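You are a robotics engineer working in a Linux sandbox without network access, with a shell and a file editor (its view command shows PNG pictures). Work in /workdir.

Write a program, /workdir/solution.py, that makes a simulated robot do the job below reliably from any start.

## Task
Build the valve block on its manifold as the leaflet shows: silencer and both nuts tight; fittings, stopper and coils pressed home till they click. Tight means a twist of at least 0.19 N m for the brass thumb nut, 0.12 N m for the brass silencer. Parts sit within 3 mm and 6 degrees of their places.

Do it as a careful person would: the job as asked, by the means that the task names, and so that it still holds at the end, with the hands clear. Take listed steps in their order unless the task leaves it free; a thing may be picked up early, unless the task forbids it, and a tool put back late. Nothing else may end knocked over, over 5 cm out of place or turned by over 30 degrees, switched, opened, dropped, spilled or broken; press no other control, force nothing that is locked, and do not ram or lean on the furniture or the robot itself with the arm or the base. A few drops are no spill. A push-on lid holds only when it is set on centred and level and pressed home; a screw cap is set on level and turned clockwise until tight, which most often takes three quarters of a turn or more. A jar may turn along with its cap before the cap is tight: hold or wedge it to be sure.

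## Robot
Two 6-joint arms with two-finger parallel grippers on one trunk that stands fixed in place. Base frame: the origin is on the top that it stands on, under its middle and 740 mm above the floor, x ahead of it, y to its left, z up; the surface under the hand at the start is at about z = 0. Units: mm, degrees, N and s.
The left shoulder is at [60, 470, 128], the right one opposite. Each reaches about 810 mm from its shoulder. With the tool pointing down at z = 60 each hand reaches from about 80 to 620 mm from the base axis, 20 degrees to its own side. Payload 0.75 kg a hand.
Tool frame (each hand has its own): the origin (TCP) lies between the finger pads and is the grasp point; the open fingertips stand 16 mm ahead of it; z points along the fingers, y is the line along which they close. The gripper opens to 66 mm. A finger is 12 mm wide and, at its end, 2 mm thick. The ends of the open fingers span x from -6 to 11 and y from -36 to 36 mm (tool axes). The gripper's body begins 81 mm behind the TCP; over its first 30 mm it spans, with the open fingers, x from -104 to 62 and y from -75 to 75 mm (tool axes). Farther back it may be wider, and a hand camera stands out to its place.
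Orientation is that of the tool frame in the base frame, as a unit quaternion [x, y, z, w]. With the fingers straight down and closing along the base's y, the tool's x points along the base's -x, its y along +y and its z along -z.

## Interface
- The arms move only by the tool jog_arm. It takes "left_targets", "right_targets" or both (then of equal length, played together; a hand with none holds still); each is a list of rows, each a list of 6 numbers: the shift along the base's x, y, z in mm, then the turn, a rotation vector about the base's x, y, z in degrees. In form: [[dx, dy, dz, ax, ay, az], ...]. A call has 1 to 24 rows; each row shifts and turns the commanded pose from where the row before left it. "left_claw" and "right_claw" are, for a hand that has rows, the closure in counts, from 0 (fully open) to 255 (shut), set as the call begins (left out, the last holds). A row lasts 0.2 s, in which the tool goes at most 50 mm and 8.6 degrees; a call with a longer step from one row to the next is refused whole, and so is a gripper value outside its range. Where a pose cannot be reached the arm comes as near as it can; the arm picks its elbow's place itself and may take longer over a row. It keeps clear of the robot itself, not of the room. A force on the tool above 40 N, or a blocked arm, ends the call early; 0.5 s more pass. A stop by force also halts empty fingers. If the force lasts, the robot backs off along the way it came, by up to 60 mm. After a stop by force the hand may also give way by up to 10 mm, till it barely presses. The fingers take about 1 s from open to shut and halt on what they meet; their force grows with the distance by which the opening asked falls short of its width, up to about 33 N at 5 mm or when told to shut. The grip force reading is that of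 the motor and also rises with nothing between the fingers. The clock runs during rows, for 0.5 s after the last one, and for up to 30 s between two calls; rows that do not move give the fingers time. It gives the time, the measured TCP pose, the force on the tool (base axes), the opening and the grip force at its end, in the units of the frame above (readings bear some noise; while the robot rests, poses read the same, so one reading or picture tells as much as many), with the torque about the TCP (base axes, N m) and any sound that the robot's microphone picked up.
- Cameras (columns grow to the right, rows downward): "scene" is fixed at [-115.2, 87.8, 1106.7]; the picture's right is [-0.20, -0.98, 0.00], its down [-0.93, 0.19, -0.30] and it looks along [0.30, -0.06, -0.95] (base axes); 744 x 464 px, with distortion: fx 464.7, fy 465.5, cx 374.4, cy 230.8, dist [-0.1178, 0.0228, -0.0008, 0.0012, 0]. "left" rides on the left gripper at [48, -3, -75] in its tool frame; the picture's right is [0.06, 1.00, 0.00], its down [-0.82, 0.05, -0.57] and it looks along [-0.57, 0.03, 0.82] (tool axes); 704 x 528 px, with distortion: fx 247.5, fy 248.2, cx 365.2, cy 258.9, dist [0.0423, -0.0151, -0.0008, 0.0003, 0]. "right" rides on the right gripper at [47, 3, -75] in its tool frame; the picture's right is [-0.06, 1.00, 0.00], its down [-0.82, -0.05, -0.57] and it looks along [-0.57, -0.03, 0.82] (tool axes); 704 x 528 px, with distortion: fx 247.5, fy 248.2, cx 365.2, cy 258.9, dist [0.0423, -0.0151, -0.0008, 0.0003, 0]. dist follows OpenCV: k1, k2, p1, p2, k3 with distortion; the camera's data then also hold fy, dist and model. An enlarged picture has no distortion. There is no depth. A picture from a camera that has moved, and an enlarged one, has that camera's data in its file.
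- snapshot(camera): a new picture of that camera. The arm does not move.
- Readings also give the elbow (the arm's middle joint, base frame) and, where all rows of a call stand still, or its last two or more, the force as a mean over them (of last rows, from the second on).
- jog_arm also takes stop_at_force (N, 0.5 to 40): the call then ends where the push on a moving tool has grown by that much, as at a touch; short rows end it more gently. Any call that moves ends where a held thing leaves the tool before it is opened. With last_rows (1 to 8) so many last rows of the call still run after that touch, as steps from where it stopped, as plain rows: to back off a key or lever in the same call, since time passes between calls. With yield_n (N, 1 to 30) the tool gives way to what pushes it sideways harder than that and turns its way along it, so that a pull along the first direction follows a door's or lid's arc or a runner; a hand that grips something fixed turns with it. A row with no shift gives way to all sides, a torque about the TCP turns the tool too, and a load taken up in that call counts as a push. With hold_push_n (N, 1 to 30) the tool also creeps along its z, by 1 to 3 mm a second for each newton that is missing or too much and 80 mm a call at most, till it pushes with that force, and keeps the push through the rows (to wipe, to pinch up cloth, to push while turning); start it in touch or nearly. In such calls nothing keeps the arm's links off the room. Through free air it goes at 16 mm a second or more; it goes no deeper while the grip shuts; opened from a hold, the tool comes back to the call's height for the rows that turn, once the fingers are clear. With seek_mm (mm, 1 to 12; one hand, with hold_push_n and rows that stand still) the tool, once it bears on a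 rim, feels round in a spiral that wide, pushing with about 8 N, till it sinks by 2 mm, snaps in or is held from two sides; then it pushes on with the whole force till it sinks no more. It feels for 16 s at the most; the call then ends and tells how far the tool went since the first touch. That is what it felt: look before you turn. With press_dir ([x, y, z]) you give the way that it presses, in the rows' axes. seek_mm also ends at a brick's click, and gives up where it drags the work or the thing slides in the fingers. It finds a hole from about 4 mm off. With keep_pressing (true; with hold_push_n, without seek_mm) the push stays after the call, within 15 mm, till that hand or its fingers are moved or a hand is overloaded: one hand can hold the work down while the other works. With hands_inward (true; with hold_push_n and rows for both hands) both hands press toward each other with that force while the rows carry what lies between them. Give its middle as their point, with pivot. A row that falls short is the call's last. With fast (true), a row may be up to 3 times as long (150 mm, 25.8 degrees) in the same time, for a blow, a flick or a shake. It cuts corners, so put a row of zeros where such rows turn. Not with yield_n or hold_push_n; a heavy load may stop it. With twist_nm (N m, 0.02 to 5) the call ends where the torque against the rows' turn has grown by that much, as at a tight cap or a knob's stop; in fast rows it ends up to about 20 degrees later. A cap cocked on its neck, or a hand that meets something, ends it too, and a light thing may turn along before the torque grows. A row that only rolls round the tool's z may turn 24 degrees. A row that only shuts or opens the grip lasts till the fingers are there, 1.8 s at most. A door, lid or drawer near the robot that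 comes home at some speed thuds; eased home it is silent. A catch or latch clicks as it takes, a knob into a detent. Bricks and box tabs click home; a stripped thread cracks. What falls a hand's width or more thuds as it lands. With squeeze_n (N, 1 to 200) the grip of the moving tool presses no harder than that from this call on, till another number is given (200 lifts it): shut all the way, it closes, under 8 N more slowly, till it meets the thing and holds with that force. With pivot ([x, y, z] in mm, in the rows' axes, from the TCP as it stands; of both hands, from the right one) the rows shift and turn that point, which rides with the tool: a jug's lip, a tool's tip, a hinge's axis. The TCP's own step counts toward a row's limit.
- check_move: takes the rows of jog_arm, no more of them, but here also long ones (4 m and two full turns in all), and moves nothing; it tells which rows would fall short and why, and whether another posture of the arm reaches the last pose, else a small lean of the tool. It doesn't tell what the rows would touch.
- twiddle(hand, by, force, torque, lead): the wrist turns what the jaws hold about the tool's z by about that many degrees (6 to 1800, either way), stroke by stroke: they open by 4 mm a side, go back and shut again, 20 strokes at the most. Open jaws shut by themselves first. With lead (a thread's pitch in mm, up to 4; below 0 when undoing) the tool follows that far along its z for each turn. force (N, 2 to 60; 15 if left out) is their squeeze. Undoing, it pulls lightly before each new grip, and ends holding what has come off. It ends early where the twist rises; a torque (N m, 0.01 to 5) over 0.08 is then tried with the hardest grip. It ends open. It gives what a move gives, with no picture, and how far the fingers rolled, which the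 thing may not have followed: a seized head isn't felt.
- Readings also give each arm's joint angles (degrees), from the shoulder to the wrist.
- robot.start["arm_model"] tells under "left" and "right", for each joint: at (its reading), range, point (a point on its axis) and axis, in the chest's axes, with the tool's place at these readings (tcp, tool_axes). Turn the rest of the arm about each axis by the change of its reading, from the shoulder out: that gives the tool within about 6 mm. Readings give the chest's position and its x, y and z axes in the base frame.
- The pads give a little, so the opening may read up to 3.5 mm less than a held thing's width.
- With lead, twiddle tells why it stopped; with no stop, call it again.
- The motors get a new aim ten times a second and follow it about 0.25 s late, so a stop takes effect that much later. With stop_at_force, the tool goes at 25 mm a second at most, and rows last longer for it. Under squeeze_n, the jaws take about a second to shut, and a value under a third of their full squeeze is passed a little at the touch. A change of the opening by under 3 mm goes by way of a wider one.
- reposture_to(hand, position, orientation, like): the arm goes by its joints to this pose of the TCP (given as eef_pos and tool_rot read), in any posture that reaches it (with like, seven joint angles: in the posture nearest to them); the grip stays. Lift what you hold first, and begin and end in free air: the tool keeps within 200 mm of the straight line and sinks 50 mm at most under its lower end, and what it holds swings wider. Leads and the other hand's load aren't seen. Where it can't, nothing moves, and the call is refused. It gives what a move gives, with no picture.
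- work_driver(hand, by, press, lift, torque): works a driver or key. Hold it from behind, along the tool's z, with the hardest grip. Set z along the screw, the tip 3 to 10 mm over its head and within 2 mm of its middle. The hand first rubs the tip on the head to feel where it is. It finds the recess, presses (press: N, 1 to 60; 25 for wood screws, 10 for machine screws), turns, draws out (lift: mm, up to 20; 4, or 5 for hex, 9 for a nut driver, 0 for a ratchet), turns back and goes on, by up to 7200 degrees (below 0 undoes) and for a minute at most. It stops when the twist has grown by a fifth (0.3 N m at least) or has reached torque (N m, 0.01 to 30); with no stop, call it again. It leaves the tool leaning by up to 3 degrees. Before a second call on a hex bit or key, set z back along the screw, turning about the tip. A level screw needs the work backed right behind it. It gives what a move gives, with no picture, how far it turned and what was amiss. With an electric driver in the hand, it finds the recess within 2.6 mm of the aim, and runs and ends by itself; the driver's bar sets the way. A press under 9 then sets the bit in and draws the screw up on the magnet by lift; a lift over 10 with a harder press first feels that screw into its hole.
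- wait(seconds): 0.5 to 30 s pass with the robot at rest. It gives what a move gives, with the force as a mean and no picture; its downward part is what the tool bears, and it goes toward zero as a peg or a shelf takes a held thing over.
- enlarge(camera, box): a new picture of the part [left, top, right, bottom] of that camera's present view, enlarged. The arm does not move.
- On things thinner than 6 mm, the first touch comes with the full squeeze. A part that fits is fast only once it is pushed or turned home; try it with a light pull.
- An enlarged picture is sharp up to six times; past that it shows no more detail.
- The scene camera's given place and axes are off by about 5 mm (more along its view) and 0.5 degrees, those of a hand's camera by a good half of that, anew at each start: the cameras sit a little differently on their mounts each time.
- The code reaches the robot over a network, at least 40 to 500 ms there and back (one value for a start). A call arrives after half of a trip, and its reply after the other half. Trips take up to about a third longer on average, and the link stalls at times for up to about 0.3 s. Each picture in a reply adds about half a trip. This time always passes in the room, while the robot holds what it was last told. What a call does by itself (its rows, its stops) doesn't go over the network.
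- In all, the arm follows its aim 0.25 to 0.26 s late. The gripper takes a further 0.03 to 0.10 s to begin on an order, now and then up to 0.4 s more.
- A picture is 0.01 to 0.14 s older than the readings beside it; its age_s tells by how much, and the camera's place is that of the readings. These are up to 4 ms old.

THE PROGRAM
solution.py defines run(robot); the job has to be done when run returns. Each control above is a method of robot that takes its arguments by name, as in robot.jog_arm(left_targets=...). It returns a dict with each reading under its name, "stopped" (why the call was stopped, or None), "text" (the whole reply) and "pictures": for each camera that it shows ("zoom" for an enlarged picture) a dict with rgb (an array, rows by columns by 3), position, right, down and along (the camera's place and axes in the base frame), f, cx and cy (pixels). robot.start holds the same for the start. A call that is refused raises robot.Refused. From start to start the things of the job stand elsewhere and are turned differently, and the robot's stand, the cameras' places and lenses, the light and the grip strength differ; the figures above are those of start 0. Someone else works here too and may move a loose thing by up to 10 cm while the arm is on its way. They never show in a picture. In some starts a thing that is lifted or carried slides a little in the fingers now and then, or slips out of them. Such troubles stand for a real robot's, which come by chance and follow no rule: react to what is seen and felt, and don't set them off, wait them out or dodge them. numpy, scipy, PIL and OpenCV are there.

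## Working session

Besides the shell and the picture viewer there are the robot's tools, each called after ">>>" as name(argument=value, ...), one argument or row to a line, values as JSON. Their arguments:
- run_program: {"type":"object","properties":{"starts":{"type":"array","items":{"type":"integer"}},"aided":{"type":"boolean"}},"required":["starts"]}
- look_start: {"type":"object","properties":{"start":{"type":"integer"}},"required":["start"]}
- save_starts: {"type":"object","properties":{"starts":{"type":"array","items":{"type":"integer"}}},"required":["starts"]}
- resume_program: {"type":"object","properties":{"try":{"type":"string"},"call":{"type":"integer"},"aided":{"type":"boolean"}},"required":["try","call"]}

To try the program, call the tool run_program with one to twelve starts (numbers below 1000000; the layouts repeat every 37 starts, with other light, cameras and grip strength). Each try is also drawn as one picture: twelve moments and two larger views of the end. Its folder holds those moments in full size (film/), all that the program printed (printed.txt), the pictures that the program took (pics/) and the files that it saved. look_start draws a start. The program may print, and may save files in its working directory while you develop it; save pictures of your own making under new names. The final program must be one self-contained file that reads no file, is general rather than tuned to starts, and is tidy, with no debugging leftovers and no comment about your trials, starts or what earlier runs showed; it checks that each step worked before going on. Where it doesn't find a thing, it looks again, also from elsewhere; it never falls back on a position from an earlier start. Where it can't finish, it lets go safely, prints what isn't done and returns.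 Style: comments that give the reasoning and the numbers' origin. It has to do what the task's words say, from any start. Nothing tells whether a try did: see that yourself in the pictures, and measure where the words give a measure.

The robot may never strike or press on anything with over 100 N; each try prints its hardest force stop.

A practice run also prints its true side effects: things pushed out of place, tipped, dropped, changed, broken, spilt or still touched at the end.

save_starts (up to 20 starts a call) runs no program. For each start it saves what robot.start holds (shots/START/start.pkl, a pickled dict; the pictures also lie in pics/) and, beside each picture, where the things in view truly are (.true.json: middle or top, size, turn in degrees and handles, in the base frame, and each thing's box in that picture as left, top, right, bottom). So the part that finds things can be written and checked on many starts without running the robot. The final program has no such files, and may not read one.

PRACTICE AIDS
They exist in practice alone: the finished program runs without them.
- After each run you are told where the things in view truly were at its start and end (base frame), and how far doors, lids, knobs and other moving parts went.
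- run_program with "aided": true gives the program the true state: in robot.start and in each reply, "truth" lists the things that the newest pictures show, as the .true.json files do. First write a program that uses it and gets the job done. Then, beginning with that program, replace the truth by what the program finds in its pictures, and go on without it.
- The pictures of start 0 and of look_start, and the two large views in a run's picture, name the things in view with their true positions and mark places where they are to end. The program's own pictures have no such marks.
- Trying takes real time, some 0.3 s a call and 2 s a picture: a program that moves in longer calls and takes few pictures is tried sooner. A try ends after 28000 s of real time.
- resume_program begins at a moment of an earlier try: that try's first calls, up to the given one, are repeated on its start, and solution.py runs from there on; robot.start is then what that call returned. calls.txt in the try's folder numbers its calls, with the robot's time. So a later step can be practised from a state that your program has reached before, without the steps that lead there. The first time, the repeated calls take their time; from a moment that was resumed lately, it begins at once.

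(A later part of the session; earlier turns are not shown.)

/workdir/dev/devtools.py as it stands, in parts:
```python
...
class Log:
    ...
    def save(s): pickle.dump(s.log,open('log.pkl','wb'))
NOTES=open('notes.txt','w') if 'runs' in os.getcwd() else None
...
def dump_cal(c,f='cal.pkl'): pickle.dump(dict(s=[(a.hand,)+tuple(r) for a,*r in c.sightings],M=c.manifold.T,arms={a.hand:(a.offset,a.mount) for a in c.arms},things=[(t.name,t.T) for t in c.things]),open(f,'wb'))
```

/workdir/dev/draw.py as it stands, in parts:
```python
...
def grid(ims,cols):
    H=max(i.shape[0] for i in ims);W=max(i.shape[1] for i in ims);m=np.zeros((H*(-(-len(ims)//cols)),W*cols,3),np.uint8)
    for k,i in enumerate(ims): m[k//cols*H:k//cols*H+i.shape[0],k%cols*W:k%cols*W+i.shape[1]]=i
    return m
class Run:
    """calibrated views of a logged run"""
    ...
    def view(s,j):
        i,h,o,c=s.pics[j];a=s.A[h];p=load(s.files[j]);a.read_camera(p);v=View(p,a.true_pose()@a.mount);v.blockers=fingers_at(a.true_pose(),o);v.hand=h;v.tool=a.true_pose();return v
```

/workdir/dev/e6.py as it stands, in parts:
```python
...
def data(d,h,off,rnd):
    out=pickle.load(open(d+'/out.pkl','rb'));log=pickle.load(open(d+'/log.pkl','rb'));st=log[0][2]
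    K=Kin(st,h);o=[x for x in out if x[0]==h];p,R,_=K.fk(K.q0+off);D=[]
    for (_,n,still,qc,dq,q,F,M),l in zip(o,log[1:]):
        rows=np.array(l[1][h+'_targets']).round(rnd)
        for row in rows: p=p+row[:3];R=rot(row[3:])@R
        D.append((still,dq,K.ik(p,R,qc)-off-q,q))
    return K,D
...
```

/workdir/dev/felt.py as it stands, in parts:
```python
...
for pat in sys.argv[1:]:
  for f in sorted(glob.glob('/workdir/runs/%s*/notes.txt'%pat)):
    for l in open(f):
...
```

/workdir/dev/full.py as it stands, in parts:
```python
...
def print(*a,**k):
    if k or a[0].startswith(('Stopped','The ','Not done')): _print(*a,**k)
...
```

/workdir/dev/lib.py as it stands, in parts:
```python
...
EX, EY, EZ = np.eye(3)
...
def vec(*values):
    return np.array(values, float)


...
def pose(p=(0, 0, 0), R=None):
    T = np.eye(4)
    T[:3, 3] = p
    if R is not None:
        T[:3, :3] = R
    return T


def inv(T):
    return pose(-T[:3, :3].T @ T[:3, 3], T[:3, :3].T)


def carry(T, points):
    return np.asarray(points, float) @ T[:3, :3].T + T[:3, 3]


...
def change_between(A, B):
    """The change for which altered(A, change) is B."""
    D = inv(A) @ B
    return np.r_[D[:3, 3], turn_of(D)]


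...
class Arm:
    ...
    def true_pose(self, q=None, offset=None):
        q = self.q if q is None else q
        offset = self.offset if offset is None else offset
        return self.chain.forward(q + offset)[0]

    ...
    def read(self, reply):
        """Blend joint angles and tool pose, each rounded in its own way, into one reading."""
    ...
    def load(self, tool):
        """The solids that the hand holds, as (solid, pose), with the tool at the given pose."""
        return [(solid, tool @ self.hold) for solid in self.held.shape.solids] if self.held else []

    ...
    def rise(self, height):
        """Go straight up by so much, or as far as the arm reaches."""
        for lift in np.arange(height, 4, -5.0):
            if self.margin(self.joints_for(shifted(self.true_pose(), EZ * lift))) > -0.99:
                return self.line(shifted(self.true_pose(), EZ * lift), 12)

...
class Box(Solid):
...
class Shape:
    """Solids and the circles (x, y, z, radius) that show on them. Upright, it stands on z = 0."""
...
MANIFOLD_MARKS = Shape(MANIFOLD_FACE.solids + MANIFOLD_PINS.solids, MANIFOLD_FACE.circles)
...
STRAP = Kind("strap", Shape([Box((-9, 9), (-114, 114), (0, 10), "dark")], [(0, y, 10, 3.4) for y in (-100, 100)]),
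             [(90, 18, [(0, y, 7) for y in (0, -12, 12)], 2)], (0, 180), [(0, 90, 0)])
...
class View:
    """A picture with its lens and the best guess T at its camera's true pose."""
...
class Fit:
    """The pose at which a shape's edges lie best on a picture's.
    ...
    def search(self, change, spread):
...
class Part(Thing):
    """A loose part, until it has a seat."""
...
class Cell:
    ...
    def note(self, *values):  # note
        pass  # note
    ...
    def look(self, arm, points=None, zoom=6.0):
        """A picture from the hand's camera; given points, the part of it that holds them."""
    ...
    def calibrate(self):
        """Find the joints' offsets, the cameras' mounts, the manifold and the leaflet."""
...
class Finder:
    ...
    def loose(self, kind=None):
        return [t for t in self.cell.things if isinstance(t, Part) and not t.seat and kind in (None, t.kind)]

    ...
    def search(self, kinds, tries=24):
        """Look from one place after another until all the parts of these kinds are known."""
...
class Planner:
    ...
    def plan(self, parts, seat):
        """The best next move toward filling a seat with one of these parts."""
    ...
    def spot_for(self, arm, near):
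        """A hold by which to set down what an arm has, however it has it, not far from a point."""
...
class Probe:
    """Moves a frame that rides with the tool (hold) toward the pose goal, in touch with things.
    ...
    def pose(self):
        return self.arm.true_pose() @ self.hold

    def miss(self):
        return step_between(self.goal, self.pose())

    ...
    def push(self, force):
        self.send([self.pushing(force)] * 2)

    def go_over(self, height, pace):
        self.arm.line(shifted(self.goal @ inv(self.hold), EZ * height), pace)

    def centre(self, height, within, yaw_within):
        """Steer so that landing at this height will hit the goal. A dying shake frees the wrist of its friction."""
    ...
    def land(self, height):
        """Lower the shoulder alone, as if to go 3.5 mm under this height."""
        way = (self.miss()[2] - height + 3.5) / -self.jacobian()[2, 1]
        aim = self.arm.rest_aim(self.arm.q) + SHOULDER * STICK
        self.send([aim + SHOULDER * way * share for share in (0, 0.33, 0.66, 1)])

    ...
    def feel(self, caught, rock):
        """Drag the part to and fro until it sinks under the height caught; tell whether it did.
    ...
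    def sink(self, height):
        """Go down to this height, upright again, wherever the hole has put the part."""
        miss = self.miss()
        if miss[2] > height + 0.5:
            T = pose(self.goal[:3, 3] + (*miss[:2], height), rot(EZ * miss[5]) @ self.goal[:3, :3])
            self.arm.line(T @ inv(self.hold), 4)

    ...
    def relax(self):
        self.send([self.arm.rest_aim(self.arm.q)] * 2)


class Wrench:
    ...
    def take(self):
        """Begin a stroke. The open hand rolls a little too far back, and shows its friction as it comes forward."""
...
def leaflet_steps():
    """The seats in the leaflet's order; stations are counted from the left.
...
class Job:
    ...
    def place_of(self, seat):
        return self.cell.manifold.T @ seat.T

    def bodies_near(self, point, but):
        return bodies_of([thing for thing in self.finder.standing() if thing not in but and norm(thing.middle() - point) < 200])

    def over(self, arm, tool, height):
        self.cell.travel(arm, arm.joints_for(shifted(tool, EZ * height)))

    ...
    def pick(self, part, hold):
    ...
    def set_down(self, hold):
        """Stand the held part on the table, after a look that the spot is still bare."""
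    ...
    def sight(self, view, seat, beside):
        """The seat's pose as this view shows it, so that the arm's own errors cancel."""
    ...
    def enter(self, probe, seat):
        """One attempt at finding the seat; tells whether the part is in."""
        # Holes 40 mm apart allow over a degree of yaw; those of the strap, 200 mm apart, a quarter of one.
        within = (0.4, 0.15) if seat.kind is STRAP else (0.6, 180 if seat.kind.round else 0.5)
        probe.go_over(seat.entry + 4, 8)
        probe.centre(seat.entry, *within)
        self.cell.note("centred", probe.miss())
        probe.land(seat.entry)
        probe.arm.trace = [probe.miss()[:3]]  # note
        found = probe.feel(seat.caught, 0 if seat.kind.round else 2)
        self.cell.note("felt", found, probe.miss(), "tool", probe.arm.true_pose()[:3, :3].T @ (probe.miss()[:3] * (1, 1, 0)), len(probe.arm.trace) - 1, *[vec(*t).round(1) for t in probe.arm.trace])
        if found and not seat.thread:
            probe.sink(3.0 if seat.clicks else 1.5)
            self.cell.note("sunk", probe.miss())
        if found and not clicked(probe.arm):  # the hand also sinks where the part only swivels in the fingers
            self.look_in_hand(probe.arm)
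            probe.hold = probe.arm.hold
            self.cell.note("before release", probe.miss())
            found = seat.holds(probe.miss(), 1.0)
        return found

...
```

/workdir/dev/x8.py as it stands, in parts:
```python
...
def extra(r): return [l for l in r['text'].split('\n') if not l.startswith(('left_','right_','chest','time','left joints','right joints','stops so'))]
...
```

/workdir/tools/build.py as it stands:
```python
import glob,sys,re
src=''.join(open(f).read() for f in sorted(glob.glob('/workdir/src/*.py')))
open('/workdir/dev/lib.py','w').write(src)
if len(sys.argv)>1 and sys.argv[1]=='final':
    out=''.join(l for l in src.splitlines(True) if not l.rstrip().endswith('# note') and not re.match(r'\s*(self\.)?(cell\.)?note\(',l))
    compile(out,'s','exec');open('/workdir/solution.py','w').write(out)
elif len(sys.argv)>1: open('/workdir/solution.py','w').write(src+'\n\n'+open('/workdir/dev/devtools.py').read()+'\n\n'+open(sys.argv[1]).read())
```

View /tmp/m.png

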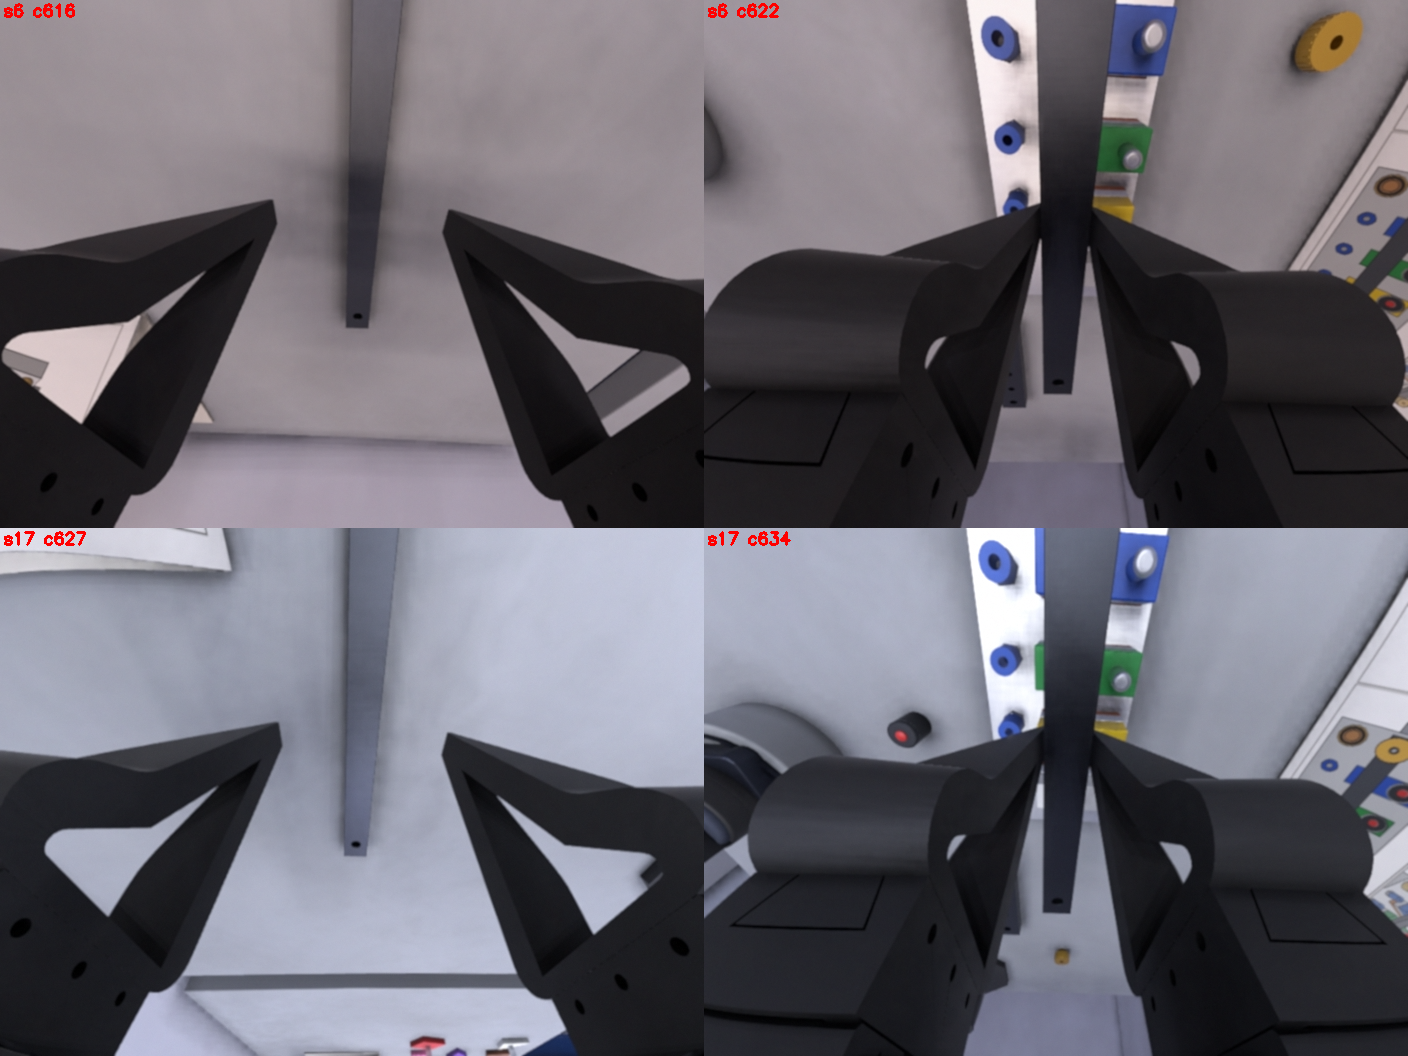

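```bash
cd /workdir/dev && python3 ../tools/build.py && cat > strap.py <<'E'
from draw import *
import re,sys,os
seats=leaflet_steps()
out=[]
for d in sorted(glob.glob('../runs/02[05]_start*')):
    name=os.path.basename(d);L=open(d+'/notes.txt').read().split('\n');cs=[]
    for a,b in zip(L,L[1:]):
        if 'in hand strap' in a and 'before release' in b: cs.append(int(a.split()[0][1:]))
    if not cs: continue
    R=Run(name);c=cs[-1];j=[j for j,p in enumerate(R.pics) if p[0]==c][0];v=R.view(j);M=R.M
    bl=[(s,M@st.T) for st in seats[:14] for s in st.kind.shape.solids]
    S=M@seats[13].T
    f=Fit(v,MANIFOLD_MARKS,M,(1.5,1.5,1.5,.3,.3,.3),bl,seats[13].T);St=f.T@seats[13].T
    # valves too
    res=[]
    for sp in ((1,6,3,3,1,1.5),):
        g=Fit(v,STRAP.shape,St,sp,[],np.eye(4));g=Fit(v,STRAP.shape,g.T,sp,[],np.eye(4))
        ch=change_between(St,g.T);sg=np.sign((St[:3,1]@v.tool[:3,0]))
        cov=np.linalg.inv(g.sharpness+np.diag(np.array(sp)**-2.))
        print(name,c,'man %.2f %d'%(f.support,f.count),'strap %.2f'%g.support,(ch*[sg,sg,1,sg,sg,1]).round(1),'sd',np.sqrt(np.diag(cov)).round(1))
E
python3 strap.py
```

```text
020_start0 630 man 0.80 56 strap 0.95 [ 0.7 -3.7  6.3  0.4 -0.  -0.1] sd [0.2 1.5 0.4 0.4 0.9 0. ]
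020_start10 631 man 0.87 69 strap 0.94 [-0.7  0.3  0.1 -0.2  0.2 -0.1] sd [0.2 0.2 0.2 0.1 0.9 0. ]
020_start11 591 man 0.88 57 strap 0.94 [-0.2 -4.1  3.6  1.2 -0.1 -0.2] sd [0.2 1.4 0.4 0.4 0.9 0. ]
020_start13 629 man 0.89 87 strap 0.89 [ 0.1  0.8 -0.2 -0.1  0.4  0.1] sd [0.2 0.2 0.3 0.2 0.9 0. ]
020_start18 591 man 0.96 57 strap 0.91 [ 0.3 -1.4  1.1  1.1 -0.2  0.2] sd [0.2 1.8 0.4 0.3 0.9 0. ]
020_start31 764 man 0.84 73 strap 0.90 [-0.6  1.   0.4  0.2 -0.1 -0.1] sd [0.2 0.1 0.3 0.2 1.  0. ]
020_start5 647 man 0.90 50 strap 0.89 [-0.3 -2.3  0.3  0.2  0.1  0.3] sd [0.2 1.5 0.4 0.4 0.9 0. ]
020_start7 600 man 0.92 53 strap 0.90 [ 0.1 -2.1 -0.4  0.5 -0.   0.3] sd [0.2 1.4 0.4 0.4 0.9 0. ]
020_start9 750 man 0.82 55 strap 0.92 [ 0.6 -1.3  0.4 -0.4  0.   0.1] sd [0.1 1.4 0.3 0.4 0.9 0. ]
025_start1 667 man 0.88 67 strap 0.88 [ 0.8 -0.7 -0.5 -0.2  0.1 -0. ] sd [0.2 1.2 0.4 0.4 0.9 0. ]
025_start14 747 man 0.89 55 strap 0.95 [ 0.1 -4.   0.4  1.5 -0.1  0.2] sd [0.2 1.6 0.4 0.3 0.9 0.1]
025_start15 587 man 0.93 57 strap 0.89 [-0.7 -2.7  0.7 -0.   0.1 -0.1] sd [0.2 1.6 0.4 0.4 0.9 0. ]
025_start17 800 man 0.93 54 strap 0.84 [ 0.1 -3.2 -0.2 -0.  -0.  -0.1] sd [0.2 1.5 0.4 0.4 0.9 0. ]
025_start19 829 man 0.92 60 strap 0.88 [ 0.1 -2.2  0.4 -0.2  0.   0.3] sd [0.2 1.8 0.5 0.4 0.9 0. ]
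025_start2 651 man 0.89 53 strap 0.91 [-0.1 -2.2 -0.4  0.7 -0.2  0.2] sd [0.2 1.5 0.4 0.4 0.9 0. ]
025_start20 761 man 0.91 55 strap 0.94 [-0.4 -3.1  3.6  0.8 -0.1 -0.1] sd [0.2 1.5 0.3 0.3 0.9 0. ]
025_start3 837 man 0.91 53 strap 0.95 [-0.2 -5.3 -1.3  1.2 -0.   0.1] sd [0.2 1.8 0.4 0.4 0.9 0. ]
025_start4 731 man 0.84 50 strap 0.83 [-0.3 -2.5 -0.7  0.5  0.2 -0.1] sd [0.2 1.8 0.4 0.4 1.  0.1]
025_start6 732 man 0.98 50 strap 0.92 [ 0.  -0.6  1.   0.8 -0.3  0.3] sd [0.2 1.3 0.4 0.3 0.9 0. ]
025_start8 572 man 0.93 55 strap 0.88 [ 0.2 -2.  -0.3  0.6  0.1  0.3] sd [0.2 1.5 0.4 0.4 1.  0. ]
```

```bash
cd /workdir/dev && cat > strap2.py <<'E'
import glob,re,os
for d in sorted(glob.glob('../runs/02[05]_start*')):
    L=open(d+'/notes.txt').read().split('\n');tot=None
    num=lambda s:[float(x) for x in re.findall(r'-?\d+\.?\d*',s)]
    for l in L:
        if 'gripped strap' in l: tot=0;n=0;first=None
        if tot is None: continue
        if 'in hand strap' in l: x=num(l.split('[')[1])[0];tot+=x;first=first or x
        if ' felt ' in l:
            n+=1
            if 'True' in l:
                t=num(l.split('tool')[1]);print(os.path.basename(d),'tries',n,'strokes',int(t[3]),'inhand %.1f'%tot,'felt x %.1f y %.1f'%(t[0],t[1]),'pinpoint err %.1f'%(t[0]-tot));tot=None
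E
python3 strap2.py
```

```text
020_start0 tries 2 strokes 8 inhand -0.3 felt x -1.7 y -0.9 pinpoint err -1.4
020_start10 tries 1 strokes 1 inhand -0.4 felt x 0.3 y -1.0 pinpoint err 0.7
020_start11 tries 2 strokes 8 inhand -2.3 felt x -1.0 y -0.2 pinpoint err 1.3
020_start13 tries 1 strokes 2 inhand 0.5 felt x 2.0 y -0.4 pinpoint err 1.5
020_start18 tries 1 strokes 11 inhand -0.5 felt x 1.4 y -0.3 pinpoint err 1.9
020_start31 tries 1 strokes 1 inhand 0.5 felt x 0.1 y -1.1 pinpoint err -0.3
020_start5 tries 1 strokes 4 inhand -1.5 felt x 2.2 y 0.5 pinpoint err 3.8
020_start7 tries 1 strokes 6 inhand -0.3 felt x -1.2 y 1.1 pinpoint err -0.9
020_start9 tries 1 strokes 2 inhand 0.7 felt x -0.3 y 1.3 pinpoint err -1.0
025_start1 tries 1 strokes 1 inhand -0.0 felt x -1.1 y 1.4 pinpoint err -1.1
025_start14 tries 1 strokes 12 inhand -1.4 felt x -1.9 y -1.2 pinpoint err -0.5
025_start15 tries 1 strokes 1 inhand -1.2 felt x 0.7 y -0.9 pinpoint err 1.9
025_start17 tries 1 strokes 1 inhand -0.8 felt x -1.9 y 0.7 pinpoint err -1.1
025_start19 tries 1 strokes 4 inhand -0.3 felt x -0.0 y 0.6 pinpoint err 0.3
025_start2 tries 1 strokes 1 inhand -1.4 felt x 1.1 y -0.6 pinpoint err 2.5
025_start20 tries 1 strokes 7 inhand -0.7 felt x -0.3 y -0.0 pinpoint err 0.5
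025_start3 tries 1 strokes 1 inhand -1.4 felt x 2.1 y -1.1 pinpoint err 3.6
025_start4 tries 1 strokes 1 inhand -1.0 felt x -0.1 y -1.3 pinpoint err 0.9
025_start6 tries 1 strokes 1 inhand -1.6 felt x -0.6 y 0.9 pinpoint err 1.1
025_start8 tries 1 strokes 2 inhand -0.9 felt x -0.6 y 0.4 pinpoint err 0.3
```

```bash
cd /workdir && cat > dev/x14.py <<'E'
import traceback
def run(robot):
  robot=Log(robot);job=Job(robot);c=job.cell;note=c.note
  try:
    c.calibrate();job.finder.search(list(job.finder.stock),10);job.finder.search([STRAP])
    for st in job.seats[5:13]:
        p=Part(st.kind,job.place_of(st));p.seat=st;c.things.append(p)
    seat=job.seats[13];S=job.place_of(seat);dump_cal(c);data=[]
    def shots(arm,tag):
        T=arm.true_pose()@arm.hold;far=np.sign(-arm.hold[0,1])*EY
        vs=[c.look(arm),c.look(arm,carry(T,[far*122+EZ*10,far*-5+EZ*10])),c.look(arm,carry(T,[far*116+EZ*10,far*90+EZ*10]))]
        seen=job.sight(vs[0],seat,arm.load(arm.true_pose()))
        data.append((tag,len(robot.log)-1,arm.hand,arm.hold.copy(),arm.true_pose(),seen));pickle.dump(data,open('data.pkl','wb'))
        return seen
    for rep in range(2):
        part=job.finder.loose(STRAP)[0];move=job.planner.plan([part],seat);note('==',move.part.name,move.take.arm.hand,move.take.grasp.lean,move.home)
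        job.pick(move.part,move.take);arm=move.take.arm
        if not move.home: job.set_down(move.leave);continue
        hold=move.leave
        for k in range(3):
            job.over(arm,hold.T@inv(arm.hold),seat.entry+25)
            view=c.look(arm);tool=arm.true_pose();pads=inv(arm.hold)@pose((0,0,10))
            arm.hold=inv(tool)@Fit(view,STRAP.shape,tool@arm.hold,(.01,1,1.2,1,3,1.5),job.bodies_near(tool[:3,3],[part]),pads).T
            probe=Probe(arm,arm.hold,shots(arm,'over')@inv(S)@hold.T)
            probe.go_over(seat.entry+4,8);probe.centre(seat.entry,.4,.15);probe.land(seat.entry);arm.trace=[probe.miss()[:3]]
            found=probe.feel(seat.caught,2);note('felt',found,probe.miss(),len(arm.trace)-1,*[vec(*t).round(1) for t in arm.trace])
            if found: probe.sink(1.5);probe.push(6);probe.relax();shots(arm,'seated');note('seated',probe.miss())
            probe.relax();arm.rise(seat.entry+25-probe.miss()[2])
            if found: break
        if rep<1: job.set_down(job.planner.spot_for(arm,vec(200,0,0)))
  except Exception:
    traceback.print_exc(file=NOTES);NOTES.flush()
  robot.save()
E
python3 tools/build.py dev/x14.py
```

```text
(no output)
```

>>> run_program(
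  starts=[6,17,19,3,2,14],
)

```text
start 6: the program ran to its end; ended at 227 s after 143 calls; force stops 0; side effects: valve bar is still touched; picture: runs/026_start6/film.png
truly, at the start (base frame, mm): orange seal plate middle [203.0, 65.0, 4.0], turned -38.0 degrees; orange seal plate middle [198.0, 279.0, 4.0], turned -158.0 degrees; orange seal plate middle [291.0, 302.0, 4.0], turned 9.0 degrees; orange seal plate middle [281.0, 181.0, 4.0], turned 24.0 degrees; blue valve middle [377.0, 140.0, 23.0], turned -131.0 degrees; green valve middle [170.0, -62.0, 23.0], turned -155.0 degrees; yellow valve middle [221.0, 401.0, 23.0], turned -29.0 degrees; white blanking block middle [382.0, -79.0, 14.0], turned 119.0 degrees; clamping strap middle [383.0, 376.0, 5.0], turned -176.0 degrees; black coil middle [370.0, -216.0, 13.0], turned -116.0 degrees; black coil middle [399.0, -145.0, 13.0], turned 148.0 degrees; black coil middle [166.0, -309.0, 13.0], turned 86.0 degrees; brass thumb nut middle [444.0, 52.0, 9.0], turned 168.0 degrees; brass thumb nut middle [482.0, -375.0, 9.0], turned 66.0 degrees; blue air fitting middle [112.0, -21.0, 16.0], turned -14.0 degrees; blue air fitting middle [352.0, -256.0, 16.0], turned -109.0 degrees
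truly, at the end (base frame, mm): orange seal plate middle [203.0, 65.0, 4.0], turned -38.0 degrees; orange seal plate middle [291.0, 302.0, 4.0], turned 9.0 degrees; blue valve middle [377.0, 140.0, 23.0], turned -131.0 degrees; green valve middle [170.0, -62.0, 23.0], turned -155.0 degrees; yellow valve middle [221.0, 401.0, 23.0], turned -29.0 degrees; white blanking block middle [382.0, -79.0, 14.0], turned 119.0 degrees; clamping strap middle [298.0, -20.0, 124.0], turned 90.0 degrees; black coil middle [370.0, -216.0, 13.0], turned -116.0 degrees; black coil middle [399.0, -145.0, 13.0], turned 148.0 degrees; black coil middle [166.0, -309.0, 13.0], turned 86.0 degrees; brass thumb nut middle [444.0, 52.0, 9.0], turned 168.0 degrees; brass thumb nut middle [482.0, -375.0, 9.0], turned 66.0 degrees; blue air fitting middle [112.0, -21.0, 16.0], turned -14.0 degrees; blue air fitting middle [352.0, -256.0, 16.0], turned -109.0 degrees; blue air fitting middle [284.0, -303.0, 16.0], turned -163.0 degrees; red stopper middle [403.0, -328.0, 14.0], turned 5.0 degrees

start 17: the program ran to its end; ended at 190 s after 128 calls; force stops 0; side effects: valve bar is still touched; picture: runs/026_start17/film.png
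truly, at the start (base frame, mm): orange seal plate middle [110.0, 179.0, 4.0], turned 77.0 degrees; orange seal plate middle [511.0, 370.0, 4.0], turned 144.0 degrees; orange seal plate middle [362.0, 146.0, 4.0], turned 126.0 degrees; orange seal plate middle [8.0, 299.0, 4.0], turned -141.0 degrees; blue valve middle [335.0, 253.0, 23.0], turned -165.0 degrees; green valve middle [368.0, 523.0, 23.0], turned -161.0 degrees; yellow valve middle [291.0, 358.0, 23.0], turned -157.0 degrees; white blanking block middle [355.0, -25.0, 14.0], turned 130.0 degrees; clamping strap middle [406.0, 363.0, 5.0], turned -94.0 degrees; black coil middle [342.0, -105.0, 13.0], turned -164.0 degrees; black coil middle [125.0, 40.0, 13.0], turned -69.0 degrees; black coil middle [110.0, -218.0, 13.0], turned 55.0 degrees; brass thumb nut middle [267.0, -372.0, 9.0], turned -16.0 degrees; brass thumb nut middle [504.0, -221.0, 9.0], turned 177.0 degrees; blue air fitting middle [89.0, -327.0, 16.0], turned -16.0 degrees; blue air fitting middle [288.0, -150.0, 16.0], turned 116.0 degrees
truly, at the end (base frame, mm): orange seal plate middle [110.0, 179.0, 4.0], turned 77.0 degrees; orange seal plate middle [511.0, 370.0, 4.0], turned 144.0 degrees; orange seal plate middle [362.0, 146.0, 4.0], turned 126.0 degrees; orange seal plate middle [8.0, 299.0, 4.0], turned -141.0 degrees; blue valve middle [335.0, 253.0, 23.0], turned -165.0 degrees; green valve middle [368.0, 523.0, 23.0], turned -161.0 degrees; yellow valve middle [291.0, 358.0, 23.0], turned -157.0 degrees; white blanking block middle [355.0, -25.0, 14.0], turned 130.0 degrees; clamping strap middle [249.0, 81.0, 113.0], turned 91.0 degrees; black coil middle [342.0, -105.0, 13.0], turned -164.0 degrees; black coil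 middle [125.0, 40.0, 13.0], turned -69.0 degrees; black coil middle [110.0, -218.0, 13.0], turned 55.0 degrees; brass thumb nut middle [267.0, -372.0, 9.0], turned -16.0 degrees; brass thumb nut middle [504.0, -221.0, 9.0], turned 177.0 degrees; blue air fitting middle [89.0, -327.0, 16.0], turned -16.0 degrees; blue air fitting middle [288.0, -150.0, 16.0], turned 116.0 degrees

start 19: the program ran to its end; ended at 210 s after 156 calls; force stops 0; side effects: valve bar is still touched; picture: runs/026_start19/film.png
truly, at the start (base frame, mm): orange seal plate middle [329.0, 65.0, 4.0], turned -1.0 degrees; orange seal plate middle [181.0, 517.0, 4.0], turned -169.0 degrees; orange seal plate middle [123.0, 327.0, 4.0], turned 99.0 degrees; orange seal plate middle [361.0, 494.0, 4.0], turned 53.0 degrees; blue valve middle [93.0, 232.0, 23.0], turned -67.0 degrees; green valve middle [45.0, 110.0, 23.0], turned -85.0 degrees; yellow valve middle [401.0, 55.0, 23.0], turned 116.0 degrees; white blanking block middle [210.0, 374.0, 14.0], turned -132.0 degrees; clamping strap middle [376.0, 261.0, 5.0], turned -93.0 degrees; black coil middle [319.0, -175.0, 13.0], turned 45.0 degrees; black coil middle [252.0, -285.0, 13.0], turned -44.0 degrees; black coil middle [392.0, -139.0, 13.0], turned 72.0 degrees; brass thumb nut middle [369.0, -244.0, 9.0], turned 51.0 degrees; brass thumb nut middle [364.0, -83.0, 9.0], turned -149.0 degrees; blue air fitting middle [-4.0, -183.0, 16.0], turned 18.0 degrees; blue air fitting middle [130.0, -355.0, 16.0], turned 137.0 degrees
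truly, at the end (base frame, mm): orange seal plate middle [329.0, 65.0, 4.0], turned -1.0 degrees; orange seal plate middle [181.0, 517.0, 4.0], turned -169.0 degrees; orange seal plate middle [123.0, 327.0, 4.0], turned 99.0 degrees; orange seal plate middle [361.0, 494.0, 4.0], turned 53.0 degrees; blue valve middle [93.0, 232.0, 23.0], turned -67.0 degrees; green valve middle [45.0, 110.0, 23.0], turned -85.0 degrees; yellow valve middle [401.0, 55.0, 23.0], turned 116.0 degrees; white blanking block middle [210.0, 374.0, 14.0], turned -132.0 degrees; clamping strap middle [248.0, 32.0, 111.0], turned -90.0 degrees; black coil middle [319.0, -175.0, 13.0], turned 45.0 degrees; black coil middle [252.0, -285.0, 13.0], turned -44.0 degrees; black coil middle [392.0, -139.0, 13.0], turned 72.0 degrees; brass thumb nut middle [369.0, -244.0, 9.0], turned 51.0 degrees; brass thumb nut middle [364.0, -83.0, 9.0], turned -149.0 degrees; blue air fitting middle [-4.0, -183.0, 16.0], turned 18.0 degrees; blue air fitting middle [130.0, -355.0, 16.0], turned 137.0 degrees

start 3: the program ran to its end; ended at 197 s after 144 calls; force stops 0; side effects: valve bar is still touched; picture: runs/026_start3/film.png
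truly, at the start (base frame, mm): orange seal plate middle [179.0, -2.0, 4.0], turned -66.0 degrees; orange seal plate middle [421.0, 30.0, 4.0], turned 72.0 degrees; orange seal plate middle [58.0, 321.0, 4.0], turned 100.0 degrees; orange seal plate middle [92.0, 51.0, 4.0], turned -119.0 degrees; blue valve middle [209.0, 266.0, 23.0], turned 46.0 degrees; green valve middle [285.0, 291.0, 23.0], turned 36.0 degrees; yellow valve middle [322.0, 163.0, 23.0], turned 19.0 degrees; white blanking block middle [230.0, 84.0, 14.0], turned -57.0 degrees; clamping strap middle [419.0, 212.0, 5.0], turned -80.0 degrees; black coil middle [330.0, -328.0, 13.0], turned -18.0 degrees; black coil middle [385.0, -385.0, 13.0], turned 73.0 degrees; black coil middle [88.0, -147.0, 13.0], turned -170.0 degrees; brass thumb nut middle [424.0, -161.0, 9.0], turned -9.0 degrees; brass thumb nut middle [155.0, -136.0, 9.0], turned 105.0 degrees; blue air fitting middle [421.0, -45.0, 16.0], turned -85.0 degrees; blue air fitting middle [186.0, -74.0, 16.0], turned -115.0 degrees
truly, at the end (base frame, mm): orange seal plate middle [179.0, -2.0, 4.0], turned -66.0 degrees; orange seal plate middle [421.0, 30.0, 4.0], turned 72.0 degrees; orange seal plate middle [58.0, 321.0, 4.0], turned 100.0 degrees; orange seal plate middle [92.0, 51.0, 4.0], turned -119.0 degrees; blue valve middle [209.0, 266.0, 23.0], turned 46.0 degrees; green valve middle [285.0, 291.0, 23.0], turned 36.0 degrees; yellow valve middle [322.0, 163.0, 23.0], turned 19.0 degrees; white blanking block middle [230.0, 84.0, 14.0], turned -57.0 degrees; clamping strap middle [299.0, -71.0, 121.0], turned -90.0 degrees; black coil middle [330.0, -328.0, 13.0], turned -18.0 degrees; black coil middle [385.0, -385.0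, 13.0], turned 73.0 degrees; black coil middle [88.0, -147.0, 13.0], turned -170.0 degrees; brass thumb nut middle [424.0, -161.0, 9.0], turned -9.0 degrees; brass thumb nut middle [155.0, -136.0, 9.0], turned 105.0 degrees; blue air fitting middle [421.0, -45.0, 16.0], turned -85.0 degrees; blue air fitting middle [186.0, -74.0, 16.0], turned -115.0 degrees

start 2: the program ran to its end; ended at 354 s after 206 calls; force stops 0; side effects: valve bar is still touched; picture: runs/026_start2/film.png
truly, at the start (base frame, mm): orange seal plate middle [576.0, 248.0, 4.0], turned -9.0 degrees; orange seal plate middle [258.0, 192.0, 4.0], turned 18.0 degrees; orange seal plate middle [193.0, 325.0, 4.0], turned -84.0 degrees; orange seal plate middle [159.0, 107.0, 4.0], turned -23.0 degrees; blue valve middle [144.0, 0.0, 23.0], turned 138.0 degrees; green valve middle [426.0, 87.0, 23.0], turned -147.0 degrees; yellow valve middle [291.0, 294.0, 23.0], turned 96.0 degrees; white blanking block middle [97.0, 272.0, 14.0], turned -105.0 degrees; clamping strap middle [425.0, 261.0, 5.0], turned -92.0 degrees; black coil middle [291.0, -237.0, 13.0], turned 161.0 degrees; black coil middle [425.0, -166.0, 13.0], turned 175.0 degrees; black coil middle [384.0, -302.0, 13.0], turned 169.0 degrees; brass thumb nut middle [391.0, -9.0, 9.0], turned 88.0 degrees; brass thumb nut middle [190.0, -128.0, 9.0], turned -85.0 degrees; blue air fitting middle [402.0, -413.0, 16.0], turned -162.0 degrees; blue air fitting middle [356.0, -197.0, 16.0], turned 68.0 degrees
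truly, at the end (base frame, mm): orange seal plate middle [576.0, 248.0, 4.0], turned -9.0 degrees; orange seal plate middle [193.0, 325.0, 4.0], turned -84.0 degrees; orange seal plate middle [159.0, 107.0, 4.0], turned -23.0 degrees; blue valve middle [144.0, 0.0, 23.0], turned 138.0 degrees; green valve middle [426.0, 87.0, 23.0], turned -147.0 degrees; yellow valve middle [291.0, 294.0, 23.0], turned 96.0 degrees; white blanking block middle [97.0, 272.0, 14.0], turned -105.0 degrees; clamping strap middle [298.0, -17.0, 113.0], turned -90.0 degrees; black coil middle [291.0, -237.0, 13.0], turned 161.0 degrees; black coil middle [425.0, -166.0, 13.0], turned 175.0 degrees; black coil middle [384.0, -302.0, 13.0], turned 169.0 degrees; brass thumb nut middle [391.0, -9.0, 9.0], turned 88.0 degrees; brass thumb nut middle [190.0, -128.0, 9.0], turned -85.0 degrees; blue air fitting middle [402.0, -413.0, 16.0], turned -162.0 degrees; blue air fitting middle [356.0, -197.0, 16.0], turned 68.0 degrees; blue air fitting middle [22.0, -162.0, 16.0], turned 83.0 degrees

start 14: the program ran to its end; ended at 235 s after 168 calls; force stops 0; side effects: valve bar is still touched; picture: runs/026_start14/film.png
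truly, at the start (base frame, mm): orange seal plate middle [289.0, 251.0, 4.0], turned 26.0 degrees; orange seal plate middle [-35.0, 160.0, 4.0], turned -10.0 degrees; orange seal plate middle [433.0, 429.0, 4.0], turned 9.0 degrees; orange seal plate middle [175.0, 320.0, 4.0], turned -89.0 degrees; blue valve middle [89.0, 142.0, 23.0], turned -19.0 degrees; green valve middle [184.0, 419.0, 23.0], turned -33.0 degrees; yellow valve middle [276.0, 477.0, 23.0], turned 179.0 degrees; white blanking block middle [288.0, 326.0, 14.0], turned 145.0 degrees; clamping strap middle [364.0, 258.0, 5.0], turned 101.0 degrees; black coil middle [154.0, 153.0, 13.0], turned -125.0 degrees; black coil middle [6.0, -93.0, 13.0], turned -171.0 degrees; black coil middle [357.0, -95.0, 13.0], turned -35.0 degrees; brass thumb nut middle [341.0, -330.0, 9.0], turned -88.0 degrees; brass thumb nut middle [336.0, 17.0, 9.0], turned -31.0 degrees; blue air fitting middle [158.0, 201.0, 16.0], turned -23.0 degrees; blue air fitting middle [235.0, -144.0, 16.0], turned -85.0 degrees
truly, at the end (base frame, mm): orange seal plate middle [289.0, 251.0, 4.0], turned 26.0 degrees; orange seal plate middle [-35.0, 160.0, 4.0], turned -10.0 degrees; orange seal plate middle [433.0, 429.0, 4.0], turned 9.0 degrees; orange seal plate middle [175.0, 320.0, 4.0], turned -89.0 degrees; blue valve middle [89.0, 142.0, 23.0], turned -19.0 degrees; green valve middle [184.0, 419.0, 23.0], turned -33.0 degrees; yellow valve middle [276.0, 477.0, 23.0], turned 179.0 degrees; white blanking block middle [288.0, 326.0, 14.0], turned 145.0 degrees; clamping strap middle [249.0, 79.0, 113.0], turned 90.0 degrees; black coil middle [154.0, 153.0, 13.0], turned -125.0 degrees; black coil middle [6.0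, -93.0, 13.0], turned -171.0 degrees; black coil middle [357.0, -95.0, 13.0], turned -35.0 degrees; brass thumb nut middle [341.0, -330.0, 9.0], turned -88.0 degrees; brass thumb nut middle [336.0, 17.0, 9.0], turned -31.0 degrees; blue air fitting middle [158.0, 201.0, 16.0], turned -23.0 degrees; blue air fitting middle [235.0, -144.0, 16.0], turned -85.0 degrees
```

```bash
cd /workdir/dev && grep -h " felt \|seated\|Error" ../runs/026_start*/notes.txt | sed 's/  */ /g' | cut -c1-90; python3 - <<'E'
from draw import *
ims=[]
for n in ('026_start6','026_start17'):
    R=Run(n);D=pickle.load(open(R.d+'data.pkl','rb'))
    for tag,c,*_ in D[:2]:
        j=[j for j,p in enumerate(R.pics) if p[0]==c][0]
        ims+=[cv2.resize(R.view(k).rgb,None,fx=.5,fy=.5,interpolation=cv2.INTER_AREA) for k in (j-1,j)]
save(grid(ims,4))
E
```

```text
c121 t172 cpu29 felt True [-1.15 0.38 7.42 1.44 1.33 0.3 ] 1 [ 0.2 -0.4 20.2] [-1.2 0.4 7.
c127 t176 cpu29 seated [ 0.7 -0.33 -0.79 0.22 0.2 0.21]
c160 t227 cpu31 felt True [-0.52 0.32 3.15 1.51 0.68 0.66] 2 [ 0.4 -0.1 21. ] [-0.6 0.4 10
c166 t230 cpu31 seated [ 0.64 0.1 -0.7 0.08 0.05 0.67]
c120 t182 cpu26 felt True [-1.2 0.55 6.32 2.43 1.31 0.63] 1 [-1.1 0.3 18.6] [-1.2 0.6 6.3]
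c126 t186 cpu26 seated [-0.05 0.09 -1.34 0.48 0.01 0.73]
c111 t155 cpu27 felt True [0.04 1.23 7.13 1.95 0.48 0.1 ] 1 [ 0.4 1.1 19.4] [0. 1.2 7.1]
c117 t158 cpu27 seated [-0.26 1.29 -0.16 0.26 -0.12 0.1 ]
c148 t203 cpu29 felt True [0.05 0.39 5.13 1.01 1.51 0.07] 1 [-0. 0.1 18.1] [0.1 0.4 5.1]
c154 t206 cpu29 seated [-0.1 0.1 -0.59 0.09 0.3 -0.2 ]
c118 t208 cpu24 felt True [ 5.49 1.18 6.93 -0.91 3.24 3.75] 14 [ 1.6 1.9 25. ] [ 1.9 4. 23
c124 t212 cpu24 seated [ 6.86 0.75 -0.25 0.17 -0.34 3.87]
c159 t275 cpu26 felt False [-6.17 0.85 5.74 1.3 1.87 3.05] 4 [-1.1 0.7 24.6] [-2.1 0.9 21.
c182 t317 cpu27 felt False [ 0.04 -0.16 12.06 0.6 -4.48 1.1 ] 10 [-1. 1.5 22.9] [-1.5 0.8 
c198 t345 cpu27 felt True [-0.48 3.08 5.28 1.27 -0.21 0.18] 3 [ 0.5 1.2 24. ] [-0.5 2.4 16
c204 t349 cpu27 seated [-0.77 2.26 0. 0.09 -0.08 -0.08]
c97 t139 cpu23 felt True [-0.23 2.21 8.41 1.66 0.83 0.97] 2 [ 0.8 -0.3 23.4] [ 0.3 -0. 22.
c103 t142 cpu23 seated [ 0.53 1.65 -0.89 -0.12 -0.14 0.81]
c136 t190 cpu26 felt True [-0.14 1.67 7.72 2.15 1.64 -0.05] 1 [-0.4 -2.5 23.4] [-0.1 1.7 7
c142 t193 cpu26 seated [ 0.66 0.29 -0.62 -0.2 0.08 -0.24]
c97 t166 cpu22 felt True [0.04 0.35 0.58 1.09 2.02 0.06] 1 [ 0. -0. 21.5] [0. 0.4 0.6]
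c102 t169 cpu22 seated [-0.16 0.29 -0.24 1.11 2.18 -0.02]
c136 t220 cpu24 felt True [-0.12 2.2 0.7 1.46 1.5 0.7 ] 2 [-0.4 0.8 21. ] [-0.2 1.6 10.1] 
c141 t222 cpu24 seated [-0.46 2.29 -0.43 1.21 1.37 0.62]
```

View /tmp/m.png

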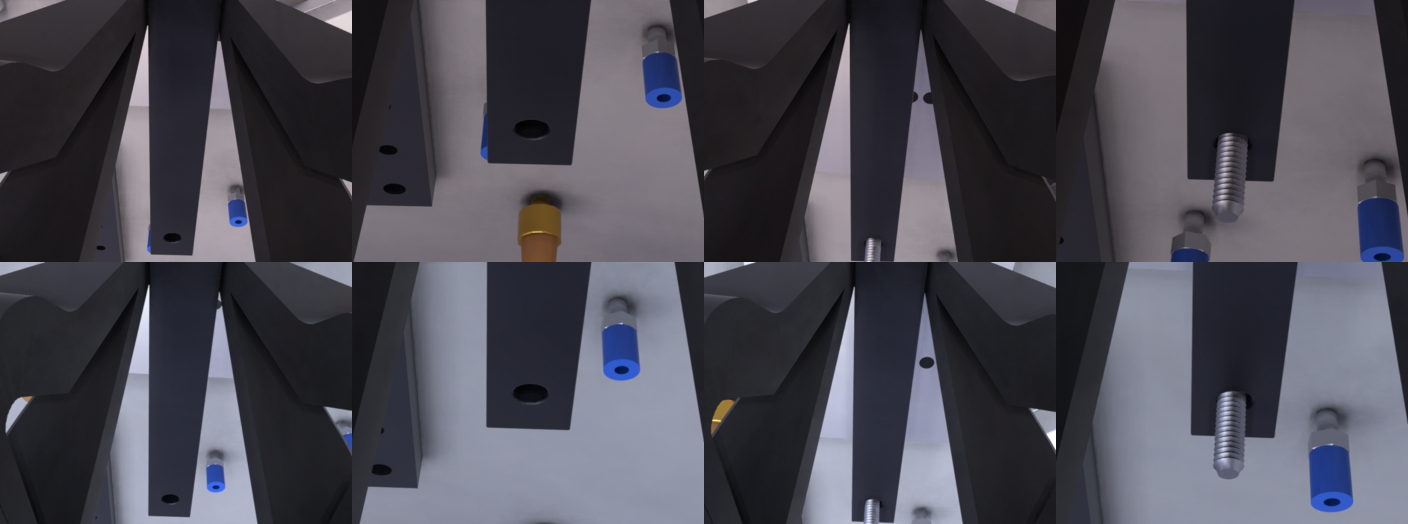

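```bash
cd /workdir/dev && cat > strap3.py <<'E'
from draw import *
import sys
import lib
def dense(view,shape,T,sp,pads):
    r=shape.radius;shape.radius=30
    f=Fit(view,shape,T,sp,[],pads);f=Fit(view,shape,f.T,sp,[],pads);shape.radius=r;return f
for w,hole in ((9,3.4),(9,3.6)):
  sh=Shape([Box((-w,w),(-114,114),(0,10))],[(0,y,10,hole) for y in (-100,100)]);E=[]
  for n in (6,17,19,3,2,14):
    R=Run('026_start%d'%n);D=pickle.load(open(R.d+'data.pkl','rb'))
    for a,b in zip(D,D[1:]):
        if (a[0],b[0])!=('over','seated'): continue
        truth=inv(b[4])@b[5];hold=a[3];j=[j for j,p in enumerate(R.pics) if p[0]==a[1]][0];pads=inv(hold)@pose((0,0,10));row=[]
        for k in (j-2,j-1,j):
            v=R.view(k);f=dense(v,sh,v.tool@hold,(3,1,1.5,1,2,1.5),pads);h=inv(v.tool)@f.T;row.append(h[0,3]-truth[0,3])
            if k==j-1: extra=(f.support,f.count,change_between(hold@pads,h@pads))
        E.append([hold[0,3]-truth[0,3]]+row);print(n,np.round(E[-1],1),'%.2f %d'%extra[:2],extra[2])
  print(w,hole,np.median(E,0),np.std(E,0))
E
python3 strap3.py
```

```text
6 [ 0.3 -4.3 -1.9 -1.1] 0.96 407 [-2.21  0.13 -0.22  0.01  0.47 -0.09]
6 [ 2.  -4.  -1.6 -0.8] 0.97 399 [-3.72  0.14  0.05  0.16  0.73 -0.06]
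17 [ 0.  -4.4 -1.7 -0.9] 0.99 406 [-1.8   0.11 -0.45 -0.25  0.48 -0.07]
19 [ 1.2 -2.2 -0.6 -0.2] 0.97 382 [-1.84  0.14  0.15 -0.35  0.22 -0.06]
19 [-0.  -2.4 -0.7 -0.3] 0.95 400 [-0.67  0.13 -0.13  0.11  0.04 -0.06]
3 [ 1.7 -6.7 -2.8 -2.1] 0.98 433 [-4.64  0.07  0.3  -0.09  0.77  0.04]
3 [ 0.2 -6.7 -3.  -2.4] 0.92 425 [-3.34  0.07  0.05 -0.02  0.61  0.  ]
2 [ 0.6 -2.2 -0.4  0.1] 0.96 405 [-1.03  0.11 -0.08  0.08  0.14 -0.04]
2 [ 2.3 -0.9  0.   0.6] 0.90 407 [-2.33  0.12  0.17 -0.47  0.38 -0.07]
14 [-0.5 -4.2 -1.7 -0.9] 0.99 521 [-1.24  0.13 -0.19 -0.43  0.19 -0.08]
14 [-0.3 -3.7 -1.3 -0.5] 0.98 533 [-0.98  0.11 -0.26 -0.45  0.16 -0.07]
9 3.4 [ 0.25 -3.98 -1.55 -0.84] [0.93 1.73 0.9  0.83]
6 [ 0.3 -4.5 -2.2 -1.2] 0.97 411 [-2.54  0.13 -0.32  0.02  0.6  -0.1 ]
6 [ 2.  -4.2 -1.9 -1. ] 0.98 404 [-4.04  0.15 -0.05  0.2   0.86 -0.06]
17 [ 0.  -4.6 -2.1 -1.1] 0.99 409 [-2.17  0.1  -0.57 -0.24  0.63 -0.08]
19 [ 1.2 -2.3 -0.9 -0.4] 0.97 387 [-2.09  0.14  0.05 -0.28  0.34 -0.07]
19 [-0.  -2.5 -0.9 -0.5] 0.96 401 [-0.91  0.13 -0.23  0.14  0.15 -0.06]
3 [ 1.7 -6.8 -3.1 -2.2] 0.98 437 [-4.99  0.07  0.24 -0.1   0.88  0.04]
3 [ 0.2 -6.8 -3.3 -2.5] 0.93 428 [-3.72  0.06  0.   -0.05  0.72  0.  ]
2 [ 0.6 -2.4 -0.6 -0.1] 0.97 408 [-1.22  0.1  -0.15  0.13  0.23 -0.04]
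2 [ 2.3 -1.  -0.2  0.4] 0.92 411 [-2.61  0.11  0.14 -0.46  0.48 -0.07]
14 [-0.5 -4.3 -1.9 -1. ] 1.00 525 [-1.51  0.12 -0.28 -0.41  0.31 -0.09]
14 [-0.3 -3.9 -1.5 -0.7] 0.99 538 [-1.26  0.1  -0.35 -0.43  0.28 -0.08]
9 3.6 [ 0.25 -4.17 -1.85 -1.02] [0.93 1.73 0.94 0.82]
```

```bash
cd /workdir/dev && cat > strap4.py <<'E'
from draw import *
import sys
import lib
G=[1.0]
old=View.contrast
def contrast(self,pixels,normals,offsets):
    if offsets[1]-offsets[0]>0.6 or G[0]==1: return old(self,pixels,normals,offsets)
    g=G[0];key='lin%s'%g
    if not hasattr(self,key): setattr(self,key,cv2.GaussianBlur((self.rgb.astype(np.float32)/255)**g,(0,0),.7))
    keep=self.smooth;self.smooth=getattr(self,key);c=old(self,pixels,normals,offsets);self.smooth=keep
    return c*(old(self,pixels,normals,offsets).max(1)/np.maximum(c.max(1),1e-9))[:,None]
View.contrast=contrast
def dense(view,shape,T,sp,pads):
    r=shape.radius;shape.radius=30
    f=Fit(view,shape,T,sp,[],pads);f=Fit(view,shape,f.T,sp,[],pads);shape.radius=r;return f
Rs=[Run('026_start%d'%n) for n in (6,17,19,3,2,14)]
for G[0] in (1,1.6,2.2,2.8):
  sh=STRAP.shape;E=[]
  for R in Rs:
    D=pickle.load(open(R.d+'data.pkl','rb'))
    for a,b in zip(D,D[1:]):
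        if (a[0],b[0])!=('over','seated'): continue
        truth=inv(b[4])@b[5];hold=a[3];j=[j for j,p in enumerate(R.pics) if p[0]==a[1]][0];pads=inv(hold)@pose((0,0,10));row=[]
        for k in (j-2,j-1,j):
            v=R.view(k);f=dense(v,sh,v.tool@hold,(3,1,1.5,1,2,1.5),pads);h=inv(v.tool)@f.T;row.append(h[0,3]-truth[0,3])
        E.append([hold[0,3]-truth[0,3]]+row)
  print(G,np.median(E,0),np.std(E,0));print(np.round(E,1).T[1:])
E
python3 strap4.py
```

```text
[1] [ 0.25 -3.98 -1.55 -0.84] [0.93 1.73 0.9  0.83]
[[-4.3 -4.  -4.4 -2.2 -2.4 -6.7 -6.7 -2.2 -0.9 -4.2 -3.7]
 [-1.9 -1.6 -1.7 -0.6 -0.7 -2.8 -3.  -0.4  0.  -1.7 -1.3]
 [-1.1 -0.8 -0.9 -0.2 -0.3 -2.1 -2.4  0.1  0.6 -0.9 -0.5]]
[1.6] [ 0.25 -1.67 -0.93 -0.44] [0.93 1.33 0.78 0.76]
[[-1.9 -1.7 -1.8 -0.5 -0.7 -3.7 -4.  -0.5  0.9 -2.1 -1.5]
 [-1.3 -0.9 -1.  -0.2 -0.3 -2.  -2.2 -0.   0.5 -1.1 -0.7]
 [-0.7 -0.4 -0.5  0.1  0.  -1.6 -1.9  0.4  0.9 -0.5 -0.2]]
[2.2] [ 0.25  0.24 -0.39 -0.12] [0.93 1.01 0.68 0.68]
[[ 0.1  0.2  0.3  0.7  0.6 -1.3 -1.7  0.8  2.2 -0.4  0.2]
 [-0.8 -0.4 -0.5  0.1  0.1 -1.4 -1.6  0.3  0.8 -0.6 -0.2]
 [-0.3 -0.1 -0.1  0.3  0.3 -1.1 -1.4  0.6  1.1 -0.2  0.1]]
[2.8] [0.25 1.62 0.05 0.14] [0.93 0.76 0.58 0.62]
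[[ 1.6  1.7  1.9  1.7  1.4  0.7  0.1  1.8  3.3  1.   1.6]
 [-0.4  0.  -0.   0.4  0.3 -0.9 -1.1  0.5  1.1 -0.2  0.2]
 [-0.1  0.1  0.1  0.5  0.4 -0.7 -1.   0.7  1.3  0.   0.3]]
```

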